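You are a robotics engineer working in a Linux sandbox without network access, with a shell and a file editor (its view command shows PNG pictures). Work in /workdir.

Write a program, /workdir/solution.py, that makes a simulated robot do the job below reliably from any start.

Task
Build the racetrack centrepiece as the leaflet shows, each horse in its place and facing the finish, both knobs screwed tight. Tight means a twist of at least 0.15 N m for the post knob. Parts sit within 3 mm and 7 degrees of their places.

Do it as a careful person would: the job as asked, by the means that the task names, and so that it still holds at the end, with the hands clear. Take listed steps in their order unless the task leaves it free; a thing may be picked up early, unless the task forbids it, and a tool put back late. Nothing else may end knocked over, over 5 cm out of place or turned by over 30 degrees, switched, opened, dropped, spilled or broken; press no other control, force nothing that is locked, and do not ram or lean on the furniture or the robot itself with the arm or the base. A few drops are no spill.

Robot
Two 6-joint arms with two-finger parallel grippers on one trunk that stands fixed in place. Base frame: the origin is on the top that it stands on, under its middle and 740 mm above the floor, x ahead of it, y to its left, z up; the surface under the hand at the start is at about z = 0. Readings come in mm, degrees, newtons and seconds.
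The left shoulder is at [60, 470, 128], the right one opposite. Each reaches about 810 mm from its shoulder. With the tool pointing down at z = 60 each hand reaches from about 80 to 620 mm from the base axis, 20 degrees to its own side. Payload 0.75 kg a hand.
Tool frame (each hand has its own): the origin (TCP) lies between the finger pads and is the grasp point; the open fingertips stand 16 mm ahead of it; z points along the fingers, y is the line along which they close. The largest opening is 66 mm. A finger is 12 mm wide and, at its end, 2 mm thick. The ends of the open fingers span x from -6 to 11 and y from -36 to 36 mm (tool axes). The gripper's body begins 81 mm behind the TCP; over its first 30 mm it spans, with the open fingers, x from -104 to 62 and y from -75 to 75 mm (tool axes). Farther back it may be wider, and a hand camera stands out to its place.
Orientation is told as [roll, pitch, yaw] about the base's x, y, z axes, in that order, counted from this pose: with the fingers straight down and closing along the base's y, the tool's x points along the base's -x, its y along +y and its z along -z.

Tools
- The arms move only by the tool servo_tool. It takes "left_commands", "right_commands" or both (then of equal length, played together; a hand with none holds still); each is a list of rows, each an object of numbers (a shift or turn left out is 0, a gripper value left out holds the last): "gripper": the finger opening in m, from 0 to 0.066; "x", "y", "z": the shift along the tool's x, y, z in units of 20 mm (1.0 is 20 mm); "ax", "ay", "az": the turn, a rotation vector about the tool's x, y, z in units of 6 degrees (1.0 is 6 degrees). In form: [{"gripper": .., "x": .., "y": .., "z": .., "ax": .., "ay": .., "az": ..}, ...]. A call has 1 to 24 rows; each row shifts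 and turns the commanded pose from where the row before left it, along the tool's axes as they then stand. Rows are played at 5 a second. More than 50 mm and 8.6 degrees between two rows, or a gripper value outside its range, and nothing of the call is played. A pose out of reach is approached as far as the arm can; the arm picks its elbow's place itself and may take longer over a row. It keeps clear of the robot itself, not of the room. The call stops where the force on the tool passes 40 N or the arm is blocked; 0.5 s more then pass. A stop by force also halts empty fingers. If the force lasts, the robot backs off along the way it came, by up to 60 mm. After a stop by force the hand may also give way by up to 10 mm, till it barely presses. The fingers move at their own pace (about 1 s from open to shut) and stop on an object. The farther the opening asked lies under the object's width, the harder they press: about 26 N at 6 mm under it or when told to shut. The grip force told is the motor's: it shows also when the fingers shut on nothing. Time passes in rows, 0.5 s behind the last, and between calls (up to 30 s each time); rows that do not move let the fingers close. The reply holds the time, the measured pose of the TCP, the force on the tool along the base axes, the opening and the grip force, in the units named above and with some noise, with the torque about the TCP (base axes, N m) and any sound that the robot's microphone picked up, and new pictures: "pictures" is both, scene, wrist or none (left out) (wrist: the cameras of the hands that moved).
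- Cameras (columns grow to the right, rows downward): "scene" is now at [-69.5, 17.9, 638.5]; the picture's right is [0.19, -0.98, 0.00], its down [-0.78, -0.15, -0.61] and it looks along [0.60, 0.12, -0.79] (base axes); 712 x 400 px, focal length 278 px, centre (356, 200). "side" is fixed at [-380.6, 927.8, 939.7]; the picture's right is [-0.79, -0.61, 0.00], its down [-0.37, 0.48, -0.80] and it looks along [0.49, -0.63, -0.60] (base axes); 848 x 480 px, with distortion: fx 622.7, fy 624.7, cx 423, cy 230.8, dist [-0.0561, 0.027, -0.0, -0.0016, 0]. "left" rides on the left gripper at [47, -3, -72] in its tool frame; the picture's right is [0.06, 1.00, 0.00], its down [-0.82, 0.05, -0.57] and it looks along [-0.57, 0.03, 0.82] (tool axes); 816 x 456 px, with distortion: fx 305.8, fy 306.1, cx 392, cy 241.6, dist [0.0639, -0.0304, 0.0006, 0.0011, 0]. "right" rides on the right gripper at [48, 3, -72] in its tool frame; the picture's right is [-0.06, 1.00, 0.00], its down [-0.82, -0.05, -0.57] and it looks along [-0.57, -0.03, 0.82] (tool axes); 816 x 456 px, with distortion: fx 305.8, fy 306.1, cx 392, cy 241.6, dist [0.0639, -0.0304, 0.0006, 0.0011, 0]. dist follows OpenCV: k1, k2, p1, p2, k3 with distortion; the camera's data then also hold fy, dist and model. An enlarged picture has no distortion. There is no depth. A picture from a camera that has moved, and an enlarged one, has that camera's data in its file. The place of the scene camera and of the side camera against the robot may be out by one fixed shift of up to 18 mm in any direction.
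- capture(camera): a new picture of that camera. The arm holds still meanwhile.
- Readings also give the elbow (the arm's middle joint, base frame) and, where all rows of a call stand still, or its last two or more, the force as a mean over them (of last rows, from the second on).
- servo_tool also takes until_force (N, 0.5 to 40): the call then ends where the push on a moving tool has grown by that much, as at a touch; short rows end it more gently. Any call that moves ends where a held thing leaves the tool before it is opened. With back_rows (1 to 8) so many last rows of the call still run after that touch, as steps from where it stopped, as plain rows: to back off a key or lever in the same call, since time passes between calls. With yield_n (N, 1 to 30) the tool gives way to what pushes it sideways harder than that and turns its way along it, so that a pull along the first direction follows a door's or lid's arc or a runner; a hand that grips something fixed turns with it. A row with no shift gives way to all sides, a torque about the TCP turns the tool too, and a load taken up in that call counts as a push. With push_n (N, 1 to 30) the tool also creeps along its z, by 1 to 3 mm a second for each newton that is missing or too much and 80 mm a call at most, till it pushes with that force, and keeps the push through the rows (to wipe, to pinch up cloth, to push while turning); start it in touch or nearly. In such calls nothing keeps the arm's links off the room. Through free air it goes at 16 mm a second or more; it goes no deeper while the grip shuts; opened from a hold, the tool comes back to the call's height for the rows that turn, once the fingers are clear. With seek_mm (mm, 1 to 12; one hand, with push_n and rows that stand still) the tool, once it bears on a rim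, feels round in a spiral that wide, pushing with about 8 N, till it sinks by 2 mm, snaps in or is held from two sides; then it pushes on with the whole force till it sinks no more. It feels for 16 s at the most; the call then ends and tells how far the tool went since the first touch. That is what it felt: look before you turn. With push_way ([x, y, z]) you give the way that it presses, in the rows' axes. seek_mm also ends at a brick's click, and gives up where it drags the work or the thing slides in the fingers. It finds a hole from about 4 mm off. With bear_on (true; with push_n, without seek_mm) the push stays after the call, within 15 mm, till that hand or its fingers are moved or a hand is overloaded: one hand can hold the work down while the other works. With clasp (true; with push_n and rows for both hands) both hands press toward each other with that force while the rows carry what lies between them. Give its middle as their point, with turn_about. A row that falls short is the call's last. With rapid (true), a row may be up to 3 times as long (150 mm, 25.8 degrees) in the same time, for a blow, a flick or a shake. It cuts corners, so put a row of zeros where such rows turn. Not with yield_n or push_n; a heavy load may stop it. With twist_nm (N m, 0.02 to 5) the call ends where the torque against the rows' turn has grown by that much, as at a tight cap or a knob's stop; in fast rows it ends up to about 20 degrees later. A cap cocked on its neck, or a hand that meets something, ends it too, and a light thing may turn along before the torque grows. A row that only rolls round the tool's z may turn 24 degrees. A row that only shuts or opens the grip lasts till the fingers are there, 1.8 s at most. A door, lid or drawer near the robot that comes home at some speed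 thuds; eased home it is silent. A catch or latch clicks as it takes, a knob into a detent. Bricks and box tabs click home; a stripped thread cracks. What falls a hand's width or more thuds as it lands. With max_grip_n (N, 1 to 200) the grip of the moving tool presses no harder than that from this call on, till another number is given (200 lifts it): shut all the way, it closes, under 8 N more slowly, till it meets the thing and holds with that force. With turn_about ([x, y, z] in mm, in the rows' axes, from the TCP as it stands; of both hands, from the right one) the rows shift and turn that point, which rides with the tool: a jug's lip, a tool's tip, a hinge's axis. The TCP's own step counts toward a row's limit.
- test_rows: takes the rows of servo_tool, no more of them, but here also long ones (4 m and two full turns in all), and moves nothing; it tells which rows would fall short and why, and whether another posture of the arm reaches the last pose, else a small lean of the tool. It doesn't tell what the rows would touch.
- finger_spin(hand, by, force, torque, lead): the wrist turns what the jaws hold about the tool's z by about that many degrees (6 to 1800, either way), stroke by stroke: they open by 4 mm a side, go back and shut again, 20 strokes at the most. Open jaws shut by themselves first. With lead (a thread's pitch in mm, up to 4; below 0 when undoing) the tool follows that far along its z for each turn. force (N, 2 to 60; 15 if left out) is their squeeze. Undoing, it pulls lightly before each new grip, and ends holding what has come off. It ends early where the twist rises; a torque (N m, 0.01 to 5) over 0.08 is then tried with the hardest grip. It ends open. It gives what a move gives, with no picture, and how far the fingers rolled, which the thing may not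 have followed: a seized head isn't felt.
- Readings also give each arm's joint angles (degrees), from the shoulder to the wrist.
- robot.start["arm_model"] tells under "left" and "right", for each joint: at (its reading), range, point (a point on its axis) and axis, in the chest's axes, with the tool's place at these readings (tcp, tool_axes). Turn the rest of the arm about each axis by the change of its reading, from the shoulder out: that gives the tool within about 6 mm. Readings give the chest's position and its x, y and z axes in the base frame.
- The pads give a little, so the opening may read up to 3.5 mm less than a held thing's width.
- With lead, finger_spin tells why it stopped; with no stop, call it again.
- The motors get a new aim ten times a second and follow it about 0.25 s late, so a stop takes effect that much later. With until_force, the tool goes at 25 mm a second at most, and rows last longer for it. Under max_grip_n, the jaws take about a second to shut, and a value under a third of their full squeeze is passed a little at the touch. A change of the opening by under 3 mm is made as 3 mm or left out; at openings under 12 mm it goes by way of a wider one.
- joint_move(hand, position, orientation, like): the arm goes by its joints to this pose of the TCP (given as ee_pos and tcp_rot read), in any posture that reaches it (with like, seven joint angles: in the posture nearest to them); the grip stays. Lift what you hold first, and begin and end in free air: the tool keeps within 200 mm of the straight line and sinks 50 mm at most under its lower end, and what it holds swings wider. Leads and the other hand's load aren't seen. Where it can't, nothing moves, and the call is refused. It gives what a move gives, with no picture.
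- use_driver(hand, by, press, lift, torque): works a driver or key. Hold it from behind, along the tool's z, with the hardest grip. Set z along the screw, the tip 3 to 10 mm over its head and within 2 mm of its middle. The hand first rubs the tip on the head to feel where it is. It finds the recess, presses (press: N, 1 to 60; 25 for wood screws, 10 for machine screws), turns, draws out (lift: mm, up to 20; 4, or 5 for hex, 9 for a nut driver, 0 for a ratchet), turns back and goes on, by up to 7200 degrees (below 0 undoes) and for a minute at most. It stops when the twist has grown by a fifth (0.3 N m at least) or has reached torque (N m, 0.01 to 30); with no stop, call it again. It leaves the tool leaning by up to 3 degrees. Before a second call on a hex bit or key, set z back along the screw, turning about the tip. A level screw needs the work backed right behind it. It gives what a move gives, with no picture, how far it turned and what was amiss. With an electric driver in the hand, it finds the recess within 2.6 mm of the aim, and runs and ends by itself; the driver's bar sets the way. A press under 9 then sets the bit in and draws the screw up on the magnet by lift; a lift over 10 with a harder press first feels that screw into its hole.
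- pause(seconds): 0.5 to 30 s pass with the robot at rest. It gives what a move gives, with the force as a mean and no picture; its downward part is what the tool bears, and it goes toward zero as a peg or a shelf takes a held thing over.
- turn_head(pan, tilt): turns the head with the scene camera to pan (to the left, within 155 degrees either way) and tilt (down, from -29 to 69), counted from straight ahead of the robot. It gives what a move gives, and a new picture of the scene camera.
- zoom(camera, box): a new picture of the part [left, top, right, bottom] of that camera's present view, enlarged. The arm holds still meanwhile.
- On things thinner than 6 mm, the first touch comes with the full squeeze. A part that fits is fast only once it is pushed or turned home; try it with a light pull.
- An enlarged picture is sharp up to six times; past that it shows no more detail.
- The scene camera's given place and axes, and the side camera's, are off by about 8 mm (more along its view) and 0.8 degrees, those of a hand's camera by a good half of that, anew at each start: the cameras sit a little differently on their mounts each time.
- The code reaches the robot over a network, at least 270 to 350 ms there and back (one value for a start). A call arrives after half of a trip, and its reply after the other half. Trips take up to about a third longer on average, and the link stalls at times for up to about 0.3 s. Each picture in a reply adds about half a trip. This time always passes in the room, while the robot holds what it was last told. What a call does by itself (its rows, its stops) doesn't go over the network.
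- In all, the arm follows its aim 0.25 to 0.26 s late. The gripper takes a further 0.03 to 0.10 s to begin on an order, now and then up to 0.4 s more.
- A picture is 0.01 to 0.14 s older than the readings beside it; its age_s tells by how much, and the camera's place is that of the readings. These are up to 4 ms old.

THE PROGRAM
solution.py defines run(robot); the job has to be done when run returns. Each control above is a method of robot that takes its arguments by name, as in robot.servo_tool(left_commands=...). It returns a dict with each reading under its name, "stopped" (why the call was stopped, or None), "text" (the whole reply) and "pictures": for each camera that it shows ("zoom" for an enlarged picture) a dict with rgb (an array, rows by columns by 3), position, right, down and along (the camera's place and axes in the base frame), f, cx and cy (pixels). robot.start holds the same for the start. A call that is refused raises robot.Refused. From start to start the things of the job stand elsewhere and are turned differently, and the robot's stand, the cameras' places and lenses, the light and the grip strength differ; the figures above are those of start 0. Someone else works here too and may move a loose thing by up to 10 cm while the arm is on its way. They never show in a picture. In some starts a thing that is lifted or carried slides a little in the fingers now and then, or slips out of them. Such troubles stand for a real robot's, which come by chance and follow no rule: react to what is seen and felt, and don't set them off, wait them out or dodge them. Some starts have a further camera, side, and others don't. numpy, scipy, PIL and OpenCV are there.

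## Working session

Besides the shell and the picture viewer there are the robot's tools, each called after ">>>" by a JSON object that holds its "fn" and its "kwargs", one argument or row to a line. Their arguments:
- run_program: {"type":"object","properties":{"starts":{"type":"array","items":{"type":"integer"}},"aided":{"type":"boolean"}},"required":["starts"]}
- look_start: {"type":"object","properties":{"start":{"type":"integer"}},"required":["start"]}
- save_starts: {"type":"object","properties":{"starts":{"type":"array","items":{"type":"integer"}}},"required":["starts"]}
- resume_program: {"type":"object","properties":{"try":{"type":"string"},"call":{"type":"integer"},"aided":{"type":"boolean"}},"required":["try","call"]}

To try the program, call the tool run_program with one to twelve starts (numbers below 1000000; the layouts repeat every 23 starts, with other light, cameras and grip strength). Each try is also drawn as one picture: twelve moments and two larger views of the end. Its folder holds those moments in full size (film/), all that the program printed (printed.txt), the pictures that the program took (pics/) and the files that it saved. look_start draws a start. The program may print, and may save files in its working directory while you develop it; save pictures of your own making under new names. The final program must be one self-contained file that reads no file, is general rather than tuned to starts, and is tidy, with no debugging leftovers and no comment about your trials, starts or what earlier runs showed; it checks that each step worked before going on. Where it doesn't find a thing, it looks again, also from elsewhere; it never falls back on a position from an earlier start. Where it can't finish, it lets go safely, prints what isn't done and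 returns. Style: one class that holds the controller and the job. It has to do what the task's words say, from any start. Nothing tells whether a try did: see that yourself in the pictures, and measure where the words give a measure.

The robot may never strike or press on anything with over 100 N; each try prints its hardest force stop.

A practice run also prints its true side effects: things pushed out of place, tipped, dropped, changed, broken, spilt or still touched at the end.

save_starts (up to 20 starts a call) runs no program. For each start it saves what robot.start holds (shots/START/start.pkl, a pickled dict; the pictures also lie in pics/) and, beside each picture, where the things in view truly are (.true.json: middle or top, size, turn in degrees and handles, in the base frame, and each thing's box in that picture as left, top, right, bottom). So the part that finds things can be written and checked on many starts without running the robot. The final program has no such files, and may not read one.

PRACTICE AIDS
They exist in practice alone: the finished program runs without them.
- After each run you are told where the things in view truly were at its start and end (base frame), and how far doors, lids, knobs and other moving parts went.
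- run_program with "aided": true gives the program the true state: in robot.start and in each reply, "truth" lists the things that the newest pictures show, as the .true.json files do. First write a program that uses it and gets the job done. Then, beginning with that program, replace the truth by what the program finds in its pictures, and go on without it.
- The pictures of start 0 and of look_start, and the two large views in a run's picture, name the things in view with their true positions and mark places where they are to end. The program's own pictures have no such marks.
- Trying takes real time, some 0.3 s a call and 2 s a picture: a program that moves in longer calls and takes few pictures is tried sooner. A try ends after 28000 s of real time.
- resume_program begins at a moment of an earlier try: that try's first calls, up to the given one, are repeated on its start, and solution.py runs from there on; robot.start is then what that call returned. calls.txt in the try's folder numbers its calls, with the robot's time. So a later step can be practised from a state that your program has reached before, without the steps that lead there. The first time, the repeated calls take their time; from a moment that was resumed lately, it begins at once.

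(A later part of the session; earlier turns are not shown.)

>>> {"fn": "run_program", "kwargs": {
  "starts": [24,26,34,31],
  "aided": true
}}

```text
start 24: the program ran to its end; ended at 1042 s after 648 calls; force stops 0; side effects: none; picture: runs/023_start24/film.png
truly, at the start (base frame, mm): track fence middle [234.0, 364.0, 30.0], turned -91.0 degrees; track fence middle [284.0, 362.0, 30.0], turned -91.0 degrees; track fence middle [334.0, 361.0, 30.0], turned -91.0 degrees; track fence middle [384.0, 360.0, 30.0], turned -91.0 degrees; red racehorse middle [422.0, -205.0, 38.0], turned -93.0 degrees; blue racehorse middle [322.0, -199.0, 38.0], turned -93.0 degrees; yellow racehorse middle [472.0, -207.0, 38.0], turned -93.0 degrees; purple racehorse middle [372.0, -202.0, 38.0], turned -93.0 degrees; finish post middle [261.0, 463.0, 73.0], turned -91.0 degrees; finish post middle [341.0, 461.0, 73.0], turned -91.0 degrees; finish banner middle [615.0, -303.0, 13.0], turned -80.0 degrees; rose bush middle [595.0, -368.0, 13.0], turned -128.0 degrees; rose bush middle [115.0, -306.0, 26.0], turned -4.0 degrees; podium middle [223.0, -288.0, 16.0], turned -155.0 degrees; gold trophy middle [503.0, 529.0, 21.0], turned -90.0 degrees; post knob middle [333.0, 552.0, 12.0], turned 21.0 degrees
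truly, at the end (base frame, mm): track fence middle [234.0, 364.0, 30.0], turned -91.0 degrees; track fence middle [284.0, 362.0, 30.0], turned -91.0 degrees; track fence middle [334.0, 361.0, 30.0], turned -91.0 degrees; track fence middle [384.0, 360.0, 30.0], turned -91.0 degrees; red racehorse middle [422.0, -205.0, 38.0], turned -93.0 degrees; blue racehorse middle [322.0, -199.0, 38.0], turned -93.0 degrees; yellow racehorse middle [472.0, -207.0, 38.0], turned -93.0 degrees; purple racehorse middle [372.0, -202.0, 38.0], turned -93.0 degrees; finish post middle [430.0, -52.0, 75.0], turned 173.0 degrees; finish post middle [260.0, -42.0, 75.0], turned 172.0 degrees; finish banner middle [345.0, -47.0, 118.0], turned 177.0 degrees; rose bush middle [595.0, -368.0, 13.0], turned -129.0 degrees; rose bush middle [115.0, -306.0, 26.0], turned -4.0 degrees; podium middle [223.0, -288.0, 16.0], turned -155.0 degrees; gold trophy middle [503.0, 529.0, 21.0], turned -90.0 degrees; post knob middle [261.0, -43.0, 147.0], turned 170.0 degrees
left [] t 1039.4

start 26: the program ran to its end; ended at 1168 s after 699 calls; force stops 0; side effects: none; picture: runs/023_start26/film.png
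truly, at the start (base frame, mm): track fence middle [259.0, 501.0, 30.0], turned -87.0 degrees; track fence middle [309.0, 504.0, 30.0], turned -87.0 degrees; track fence middle [359.0, 507.0, 30.0], turned -87.0 degrees; track fence middle [409.0, 510.0, 30.0], turned -87.0 degrees; red racehorse middle [381.0, -65.0, 38.0], turned -85.0 degrees; blue racehorse middle [281.0, -73.0, 38.0], turned -85.0 degrees; yellow racehorse middle [431.0, -61.0, 38.0], turned -85.0 degrees; purple racehorse middle [331.0, -69.0, 38.0], turned -85.0 degrees; finish post middle [279.0, 602.0, 73.0], turned -87.0 degrees; finish post middle [358.0, 607.0, 73.0], turned -87.0 degrees; finish banner middle [610.0, -229.0, 13.0], turned -95.0 degrees; rose bush middle [88.0, -26.0, 26.0], turned 114.0 degrees; rose bush middle [130.0, -190.0, 26.0], turned -144.0 degrees; podium middle [67.0, -212.0, 16.0], turned 81.0 degrees; gold trophy middle [564.0, 530.0, 21.0], turned 5.0 degrees; post knob middle [643.0, 446.0, 12.0], turned -154.0 degrees
truly, at the end (base frame, mm): track fence middle [259.0, 501.0, 30.0], turned -87.0 degrees; track fence middle [309.0, 504.0, 30.0], turned -87.0 degrees; track fence middle [359.0, 507.0, 30.0], turned -87.0 degrees; track fence middle [409.0, 510.0, 30.0], turned -87.0 degrees; red racehorse middle [381.0, -65.0, 38.0], turned -85.0 degrees; blue racehorse middle [281.0, -73.0, 38.0], turned -85.0 degrees; yellow racehorse middle [431.0, -61.0, 38.0], turned -85.0 degrees; purple racehorse middle [331.0, -69.0, 38.0], turned -85.0 degrees; finish post middle [442.0, 63.0, 75.0], turned -97.0 degrees; finish post middle [273.0, 72.0, 75.0], turned 173.0 degrees; finish banner middle [358.0, 68.0, 118.0], turned -3.0 degrees; rose bush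 middle [88.0, -26.0, 26.0], turned 114.0 degrees; rose bush middle [130.0, -190.0, 26.0], turned -144.0 degrees; podium middle [67.0, -212.0, 16.0], turned 81.0 degrees; gold trophy middle [564.0, 530.0, 21.0], turned 5.0 degrees; post knob middle [273.0, 72.0, 147.0], turned -85.0 degrees
left [] t 1165.4

start 34: the program ran to its end; ended at 1130 s after 679 calls; force stops 0; side effects: none; picture: runs/023_start34/film.png
truly, at the start (base frame, mm): track fence middle [364.0, 471.0, 30.0], turned -99.0 degrees; track fence middle [413.0, 463.0, 30.0], turned -99.0 degrees; track fence middle [462.0, 455.0, 30.0], turned -99.0 degrees; track fence middle [512.0, 447.0, 30.0], turned -99.0 degrees; red racehorse middle [364.0, -119.0, 38.0], turned -94.0 degrees; blue racehorse middle [264.0, -112.0, 38.0], turned -94.0 degrees; yellow racehorse middle [413.0, -122.0, 38.0], turned -94.0 degrees; purple racehorse middle [314.0, -116.0, 38.0], turned -94.0 degrees; finish post middle [405.0, 566.0, 73.0], turned -99.0 degrees; finish post middle [483.0, 553.0, 73.0], turned -99.0 degrees; finish banner middle [546.0, -257.0, 13.0], turned -132.0 degrees; rose bush middle [252.0, -302.0, 26.0], turned -41.0 degrees; rose bush middle [337.0, -299.0, 13.0], turned 24.0 degrees; podium middle [568.0, -131.0, 16.0], turned -12.0 degrees; gold trophy middle [491.0, 670.0, 21.0], turned 31.0 degrees; post knob middle [258.0, 394.0, 12.0], turned 51.0 degrees
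truly, at the end (base frame, mm): track fence middle [363.0, 471.0, 30.0], turned -99.0 degrees; track fence middle [413.0, 463.0, 30.0], turned -99.0 degrees; track fence middle [462.0, 455.0, 30.0], turned -99.0 degrees; track fence middle [512.0, 447.0, 30.0], turned -99.0 degrees; red racehorse middle [364.0, -119.0, 38.0], turned -94.0 degrees; blue racehorse middle [264.0, -112.0, 38.0], turned -94.0 degrees; yellow racehorse middle [413.0, -122.0, 38.0], turned -94.0 degrees; purple racehorse middle [314.0, -116.0, 38.0], turned -94.0 degrees; finish post middle [441.0, 31.0, 75.0], turned 173.0 degrees; finish post middle [272.0, 43.0, 75.0], turned 172.0 degrees; finish banner middle [356.0, 37.0, 118.0], turned 176.0 degrees; rose bush middle [252.0, -302.0, 26.0], turned -41.0 degrees; rose bush middle [337.0, -299.0, 13.0], turned 24.0 degrees; podium middle [568.0, -131.0, 16.0], turned -12.0 degrees; gold trophy middle [491.0, 670.0, 21.0], turned 31.0 degrees; post knob middle [441.0, 31.0, 146.0], turned -143.0 degrees
left [] t 1127.1

start 31: the program ran to its end; ended at 694 s after 427 calls; force stops 0; side effects: none; picture: runs/023_start31/film.png
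truly, at the start (base frame, mm): track fence middle [187.0, 357.0, 30.0], turned -95.0 degrees; track fence middle [237.0, 353.0, 30.0], turned -95.0 degrees; track fence middle [286.0, 349.0, 30.0], turned -95.0 degrees; track fence middle [336.0, 345.0, 30.0], turned -95.0 degrees; red racehorse middle [265.0, -225.0, 38.0], turned -86.0 degrees; blue racehorse middle [165.0, -233.0, 38.0], turned -86.0 degrees; yellow racehorse middle [315.0, -221.0, 38.0], turned -86.0 degrees; purple racehorse middle [215.0, -229.0, 38.0], turned -86.0 degrees; finish post middle [220.0, 454.0, 73.0], turned -95.0 degrees; finish post middle [299.0, 448.0, 73.0], turned -95.0 degrees; finish banner middle [511.0, -332.0, 13.0], turned 6.0 degrees; rose bush middle [548.0, -262.0, 26.0], turned 149.0 degrees; rose bush middle [138.0, -330.0, 26.0], turned 32.0 degrees; podium middle [464.0, -223.0, 16.0], turned -118.0 degrees; gold trophy middle [415.0, 321.0, 21.0], turned -156.0 degrees; post knob middle [203.0, 542.0, 12.0], turned -66.0 degrees
truly, at the end (base frame, mm): track fence middle [187.0, 356.0, 30.0], turned -94.0 degrees; track fence middle [237.0, 353.0, 30.0], turned -94.0 degrees; track fence middle [286.0, 349.0, 30.0], turned -94.0 degrees; track fence middle [336.0, 345.0, 30.0], turned -94.0 degrees; red racehorse middle [265.0, -225.0, 38.0], turned -86.0 degrees; blue racehorse middle [165.0, -233.0, 38.0], turned -86.0 degrees; yellow racehorse middle [315.0, -221.0, 38.0], turned -86.0 degrees; purple racehorse middle [215.0, -229.0, 38.0], turned -86.0 degrees; finish post middle [335.0, -72.0, 75.0], turned 89.0 degrees; finish post middle [165.0, -79.0, 75.0], turned -178.0 degrees; finish banner middle [250.0, -76.0, 118.0], turned 2.0 degrees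; rose bush middle [548.0, -262.0, 26.0], turned 149.0 degrees; rose bush middle [138.0, -330.0, 26.0], turned 32.0 degrees; podium middle [464.0, -223.0, 16.0], turned -118.0 degrees; gold trophy middle [415.0, 321.0, 21.0], turned -156.0 degrees; post knob middle [203.0, 542.0, 12.0], turned -66.0 degrees
left ['knob'] t 691.5
```

```bash
cd /workdir && ls runs | tail -20 && wc -l src/*.py
```

```text
018_start29
019_start29
020_start24
020_start26
020_start29
020_start34
021_start24
021_start25
021_start26
021_start28
021_start29
021_start34
022_start24
022_start25
022_start28
022_start29
023_start24
023_start26
023_start31
023_start34
    64 src/00_head.py
   131 src/01_geom.py
   250 src/02_shapes.py
   242 src/03_vision.py
   245 src/10_core.py
   184 src/20_calib.py
   143 src/30_plan.py
   223 src/40_find.py
   159 src/50_hold.py
   305 src/60_move.py
    91 src/65_screw.py
   131 src/70_job.py
     4 src/99_run.py
  2172 total
```

```bash
cd /workdir && cat tmp/lg.sh && tmp/lg.sh runs/023_start31 170 | tail -120
```

```text
#!/bin/bash
# brief log view
grep -v "^  board \|^  error\|^    far\|CHECKPOINT\|^  settle\|^  held\|\] pick\|\] put" $1/log.txt | cut -c1-${2:-150} | uniq
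  dip [0.13 0.18 8.54] [5.0, -7.5, 1.0]
  [58] OFF miss 0.15 height 8.50 [ 0.03 -0.04  8.39  0.12  0.88  0.26]
  push [ 0.07 -0.2   0.28] [-7.3, 11.0, 1.9]
  [62] OFF miss 0.35 height 0.17 [-0.29 -0.05  0.14  0.25  0.27  0.07]
  put 0.69 [(172, 0.19), (117, 0.91), (199, 0.92)] [-0.28  0.    0.59  0.09  0.2  -0.35]
  truth [335.0, -72.0, 75.0] 92.0 0 want [335.6 -72.8  74.4]
[67] PICK post left slant 8 width 16 skew 0 cost 0.1 at [300.32 446.08  19.56] t 153.2
  look post 0.86 0.95 [-2.68  1.61 -1.34  0.    0.    1.71]
  grip 14.8 of 16
[75] MOVE left cost 0.1 goal t 167.8
  [81] OFF miss 2.59 height 24.57 [-1.37  1.81 24.54  1.13  0.22  1.1 ]
  dip [ 0.06 -0.05  3.62] [2.3, -8.1, 1.4]
  [86] OFF miss 0.47 height 3.01 [ 0.38 -0.    2.98  1.5   0.22  0.42]
  push [-0.43  0.26  0.  ] [-2.3, 7.6, 1.9]
  [90] OFF miss 0.46 height -0.25 [ 0.34  0.19 -0.26  0.32  0.11  0.59]
  put 0.75 [(173, 0.63), (32, 0.87), (194, 0.83)] [0.32 0.06 0.38 0.71 0.13 0.62]
  truth [165.0, -79.0, 75.0] -179.0 0 want [165.7 -79.2  74.4]
[95] PICK banner right slant 0 width 18 skew 0 cost 0.1 at [ 513.7  -334.81   -3.12] t 191.4
  look banner 0.93 0.73 [0.41 2.54 0.84 0.   0.   0.06]
  grip 16.9 of 18
[104] MOVE right cost 0.2 goal t 212.0
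  [110] OFF miss 1.66 height 48.50 [-1.42  0.46 47.55 -0.03  0.64  0.26]
  dip [-0.33 -0.06 30.38] [0.1, 1.0, 1.5]
  [115] OFF miss 0.86 height 30.62 [-0.51 -0.24 30.17  0.02  0.3   0.27]
  push [-0.05  0.19  0.49] [0.2, 1.7, 13.5]
  [119] OFF miss 0.47 height 1.24 [-0.33  0.08  0.99 -0.46  0.17 -0.17]
  press 8 0.0 [ 0.1  0.2 -0.1] [-0.6, -1.4, 17.7]
  [124] OFF miss 0.51 height 1.22 [-0.23  0.21  0.96 -0.38  0.17 -0.16]
  press 12 0.0 [ 0.09 -0.09 -0.19] [-0.3, -1.2, 21.6]
  [129] OFF miss 0.48 height 1.25 [-0.21  0.2   0.97 -0.2   0.19 -0.16]
  press 16 0.0 [ 0.29 -0.3  -1.71] [0.4, 1.6, 23.4]
  [134] OFF miss 0.34 height 1.14 [-0.16  0.24  0.98 -0.11  0.11 -0.04]
  put 0.86 [(183, 0.95), (150, 0.75), (250, 0.89)] [-0.19  0.14  0.94 -0.14  0.17 -0.11]
  truth [250.0, -75.0, 118.0] 2.0 0 want [250.7 -76.  116.9]
[139] PICK knob left slant 27 width 16 skew 0 cost 10.8 at [  6.47 324.24  13.61] t 257.9
  look knob 0.61 1.00 [ 2.51  1.12  0.36 -0.16  0.   -0.01]
  search 0.75 [ 5.  1.  1. -0.  0. -0.] [np.float64(0.3)]
  grip 22.1 of 16
[148] TROUBLE the knob was missed
  stands post 0.83/0.65 0.73/0.64 0.77/0.63
  stands post 0.90/0.39 0.85/0.65 0.73/0.65
  stands banner 0.83/0.95 0.90/0.88 0.89/0.96
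  tray [-6.19  0.28  0.26  0.    0.    0.04]
  tray [-0.25  0.22  0.32  0.    0.    0.02]
[165] LOCATE knob t 286.4
  [168] lead [  5.9  341.8   12.71] 0.89 0.71 [  4.28 342.06   7.68]
  [171] lead [  4.28 342.06   7.68] 0.88 0.77 [  6.65 344.2    5.81]
  [174] lead [  4.28 342.06   7.68] 0.92 0.96 [  4.39 344.96  10.34]
  examined 0.74 [0.8  0.73 0.88 0.81 0.06] [  0.26 326.59   9.97 -52.48  76.51  61.82]
[174] PICK knob left slant 27 width 16 skew 0 cost 11.0 at [210.17 526.32  13.21] t 316.0
  look knob 0.75 1.00 [ 0.59 -4.14  1.77 -4.01 -0.   -0.21]
  search 0.76 [ 1. -4.  2. -4. -0. -0.] [np.float64(0.32)]
NOTE 180 left hand out of reach, approached as far as the arm can: row 4 (row 4: the arm would meet the robot's body; short by 13.0 mm and 1.0 degrees)
[181] TROUBLE the left arm fell short
  stands post 0.83/0.65 0.74/0.64 0.77/0.63
  stands post 0.90/0.39 0.85/0.65 0.85/0.65
  stands banner 0.83/0.95 0.90/0.92 0.88/0.96
[188] PICK knob left slant 3 width 16 skew 0 cost 12.2 at [213.33 529.85  12.05] t 356.4
  look knob 0.68 1.00 [ 2.06  0.6   1.79 -1.48  0.   -0.08]
  search 0.79 [ 4.  1.  3. -1.  0. -0.] [np.float64(0.25)]
NOTE 193 left hand out of reach, approached as far as the arm can: row 4 (row 4: the arm would meet the robot's body; short by 8.0 mm and 0.0 degrees)
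[194] TROUBLE the left arm fell short
  stands post 0.83/0.65 0.69/0.64 0.76/0.63
  stands post 0.90/0.39 0.80/0.65 0.81/0.65
  stands banner 0.83/0.95 0.91/0.96 0.88/0.96
[201] PICK knob left slant 33 width 16 skew 0 cost 12.2 at [  0.26 326.59   9.97] t 381.4
  look knob 0.74 1.00 [ 1.57 -0.71  0.11 -0.88  0.07  0.05]
  search 0.80 [ 3. -1.  1. -1.  0.  0.] [np.float64(0.25)]
  grip 13.8 of 16
[208] MOVE left cost 9.8 handover t 396.6
  taker 0.85 [(99, 0.85)] [-1.11 -2.13  1.44 -0.12  0.03  0.03] [0.61 1.   0.57 1.48 1.47 1.48]
  grip 22.6 of 25
[223] MOVE right cost 4.4 [ 480. -420.    0.] t 428.5
  put 0.93 [(99, 0.93)] [ 0.66  0.47 -2.4  -0.04  0.02 -0.07]
  truth [203.0, 542.0, 12.0] -66.0 87 want [ 480.  -420.    15.5]
[231] PICK knob right slant 0 width 25 skew 0 cost 0.1 at [ 480. -420.    0.] t 442.7
  look knob 0.78 1.00 [ 0.29 -0.   -1.85  0.    0.    0.  ]
  search 0.88 [ 0. -1. -4.  0.  0.  0.] [np.float64(0.44)]
  grip 22.4 of 25
[238] MOVE right cost 1.0 goal t 454.0
  stud 0.86 [(6, 0.9), (34, 0.79), (37, 0.9)] [ 0.37 -0.01  0.  ] [0.2  0.22]
  [244] OFF miss 1.67 height 22.31 [ 0.33  1.64 22.31 -1.31  1.08 -0.2 ]
  dip [-0.19 -0.08  6.74] [2.9, 4.4, 8.5]
  stud 0.85 [(13, 0.84)] [ 0.16 -0.18  0.  ] [0.38 0.63]
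  [250] OFF miss 0.73 height 6.71 [-0.33 -0.66  6.71 -0.05  0.45  0.09]
  catch 216 [ 0.55  0.56 -0.48] [-2.7, -3.8, -0.8]
  put 0.78 [(113, 0.72), (48, 0.81), (127, 0.82)] [-0.63 -0.61 -1.01 -0.28 -0.55 -0.2 ]
  truth [203.0, 542.0, 12.0] -66.0 87 want [335.7 -72.7 145.4]
[257] TIGHTEN right 0.0 138.0 468.0 t 479.0
  knob 0.68 [ 0.16  0.36 -0.35]
  wind 330 [ 0.05  0.02  0.05 -0.01  0.03  0.04  0.03  0.05] [-1.02 -1.26 27.06] 22.9
  knob 0.79 [-0.21 -0.49 -0.29]
  wind 330 [ 0.01  0.05 -0.01  0.05  0.03 -0.01  0.04  0.02] [ 0.64  1.47 27.11] 22.9
  knob 0.86 [-0.1  -0.19 -0.17]
  wind 330 [0.05 0.02 0.07 0.01 0.02 0.07 0.   0.03] [-0.99 -0.78 27.35] 22.9
  knob 0.82 [-0.53 -0.19 -0.18]
  wind 330 [ 0.    0.02  0.02  0.02  0.02  0.02 -0.01  0.02] [ 0.9   1.83 27.  ] 22.9
  knob 0.83 [-0.68 -0.59 -0.07]
  wind 330 [0.04 0.04 0.04 0.01 0.02 0.04 0.04 0.03] [-0.1  -0.47 27.66] 22.9
  knob 0.81 [-0.25 -0.46 -0.16]
  wind 330 [0.08 0.03 0.04 0.19 0.24 0.13 0.16 0.19] [ 0.58  0.58 27.42] 22.4
  knob 0.88 [-0.42 -0.41  0.  ]
  wind 12 [0.24 0.13 0.16 0.19 0.19 0.23 0.28 0.38] [ 0.67 -1.27 28.15] 22.4
  turned 1992.0 True
  put 0.82 [(102, 0.81), (66, 0.87), (104, 0.8)] [-0.74  0.04  0.74  0.03 -0.2   0.03]
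[409] PICK knob left slant 12 width 16 skew 0 cost 13.1 at [211.67 531.82   7.78] t 666.2
NOTE 412 left hand out of reach, approached as far as the arm can: row 10 (row 10: the arm would meet the robot's body; short by 4.0 mm and 1.0 degrees)
[413] TROUBLE the left arm fell short
  stands post 0.85/0.63 0.76/0.64 0.74/0.63
  stands post 0.94/0.30 0.84/0.57 0.82/0.56
  stands banner 0.75/0.87 0.91/0.86 0.84/0.94
  stands knob 0.80/0.75 0.80/0.80 0.82/1.00
[419] PICK knob left slant 12 width 16 skew 0 cost 13.1 at [211.67 531.82   7.78] t 681.2
NOTE 420 left hand out of reach, approached as far as the arm can: row 10 (row 10: the arm would meet the robot's body; short by 4.0 mm and 1.0 degrees)
[421] TROUBLE the left arm fell short
  stands post 0.85/0.63 0.76/0.64 0.74/0.63
  stands post 0.94/0.30 0.84/0.58 0.75/0.56
  stands banner 0.75/0.88 0.90/0.85 0.82/0.94
  stands knob 0.80/0.75 0.81/0.79 0.82/1.00
real 1359 cpu 86
```

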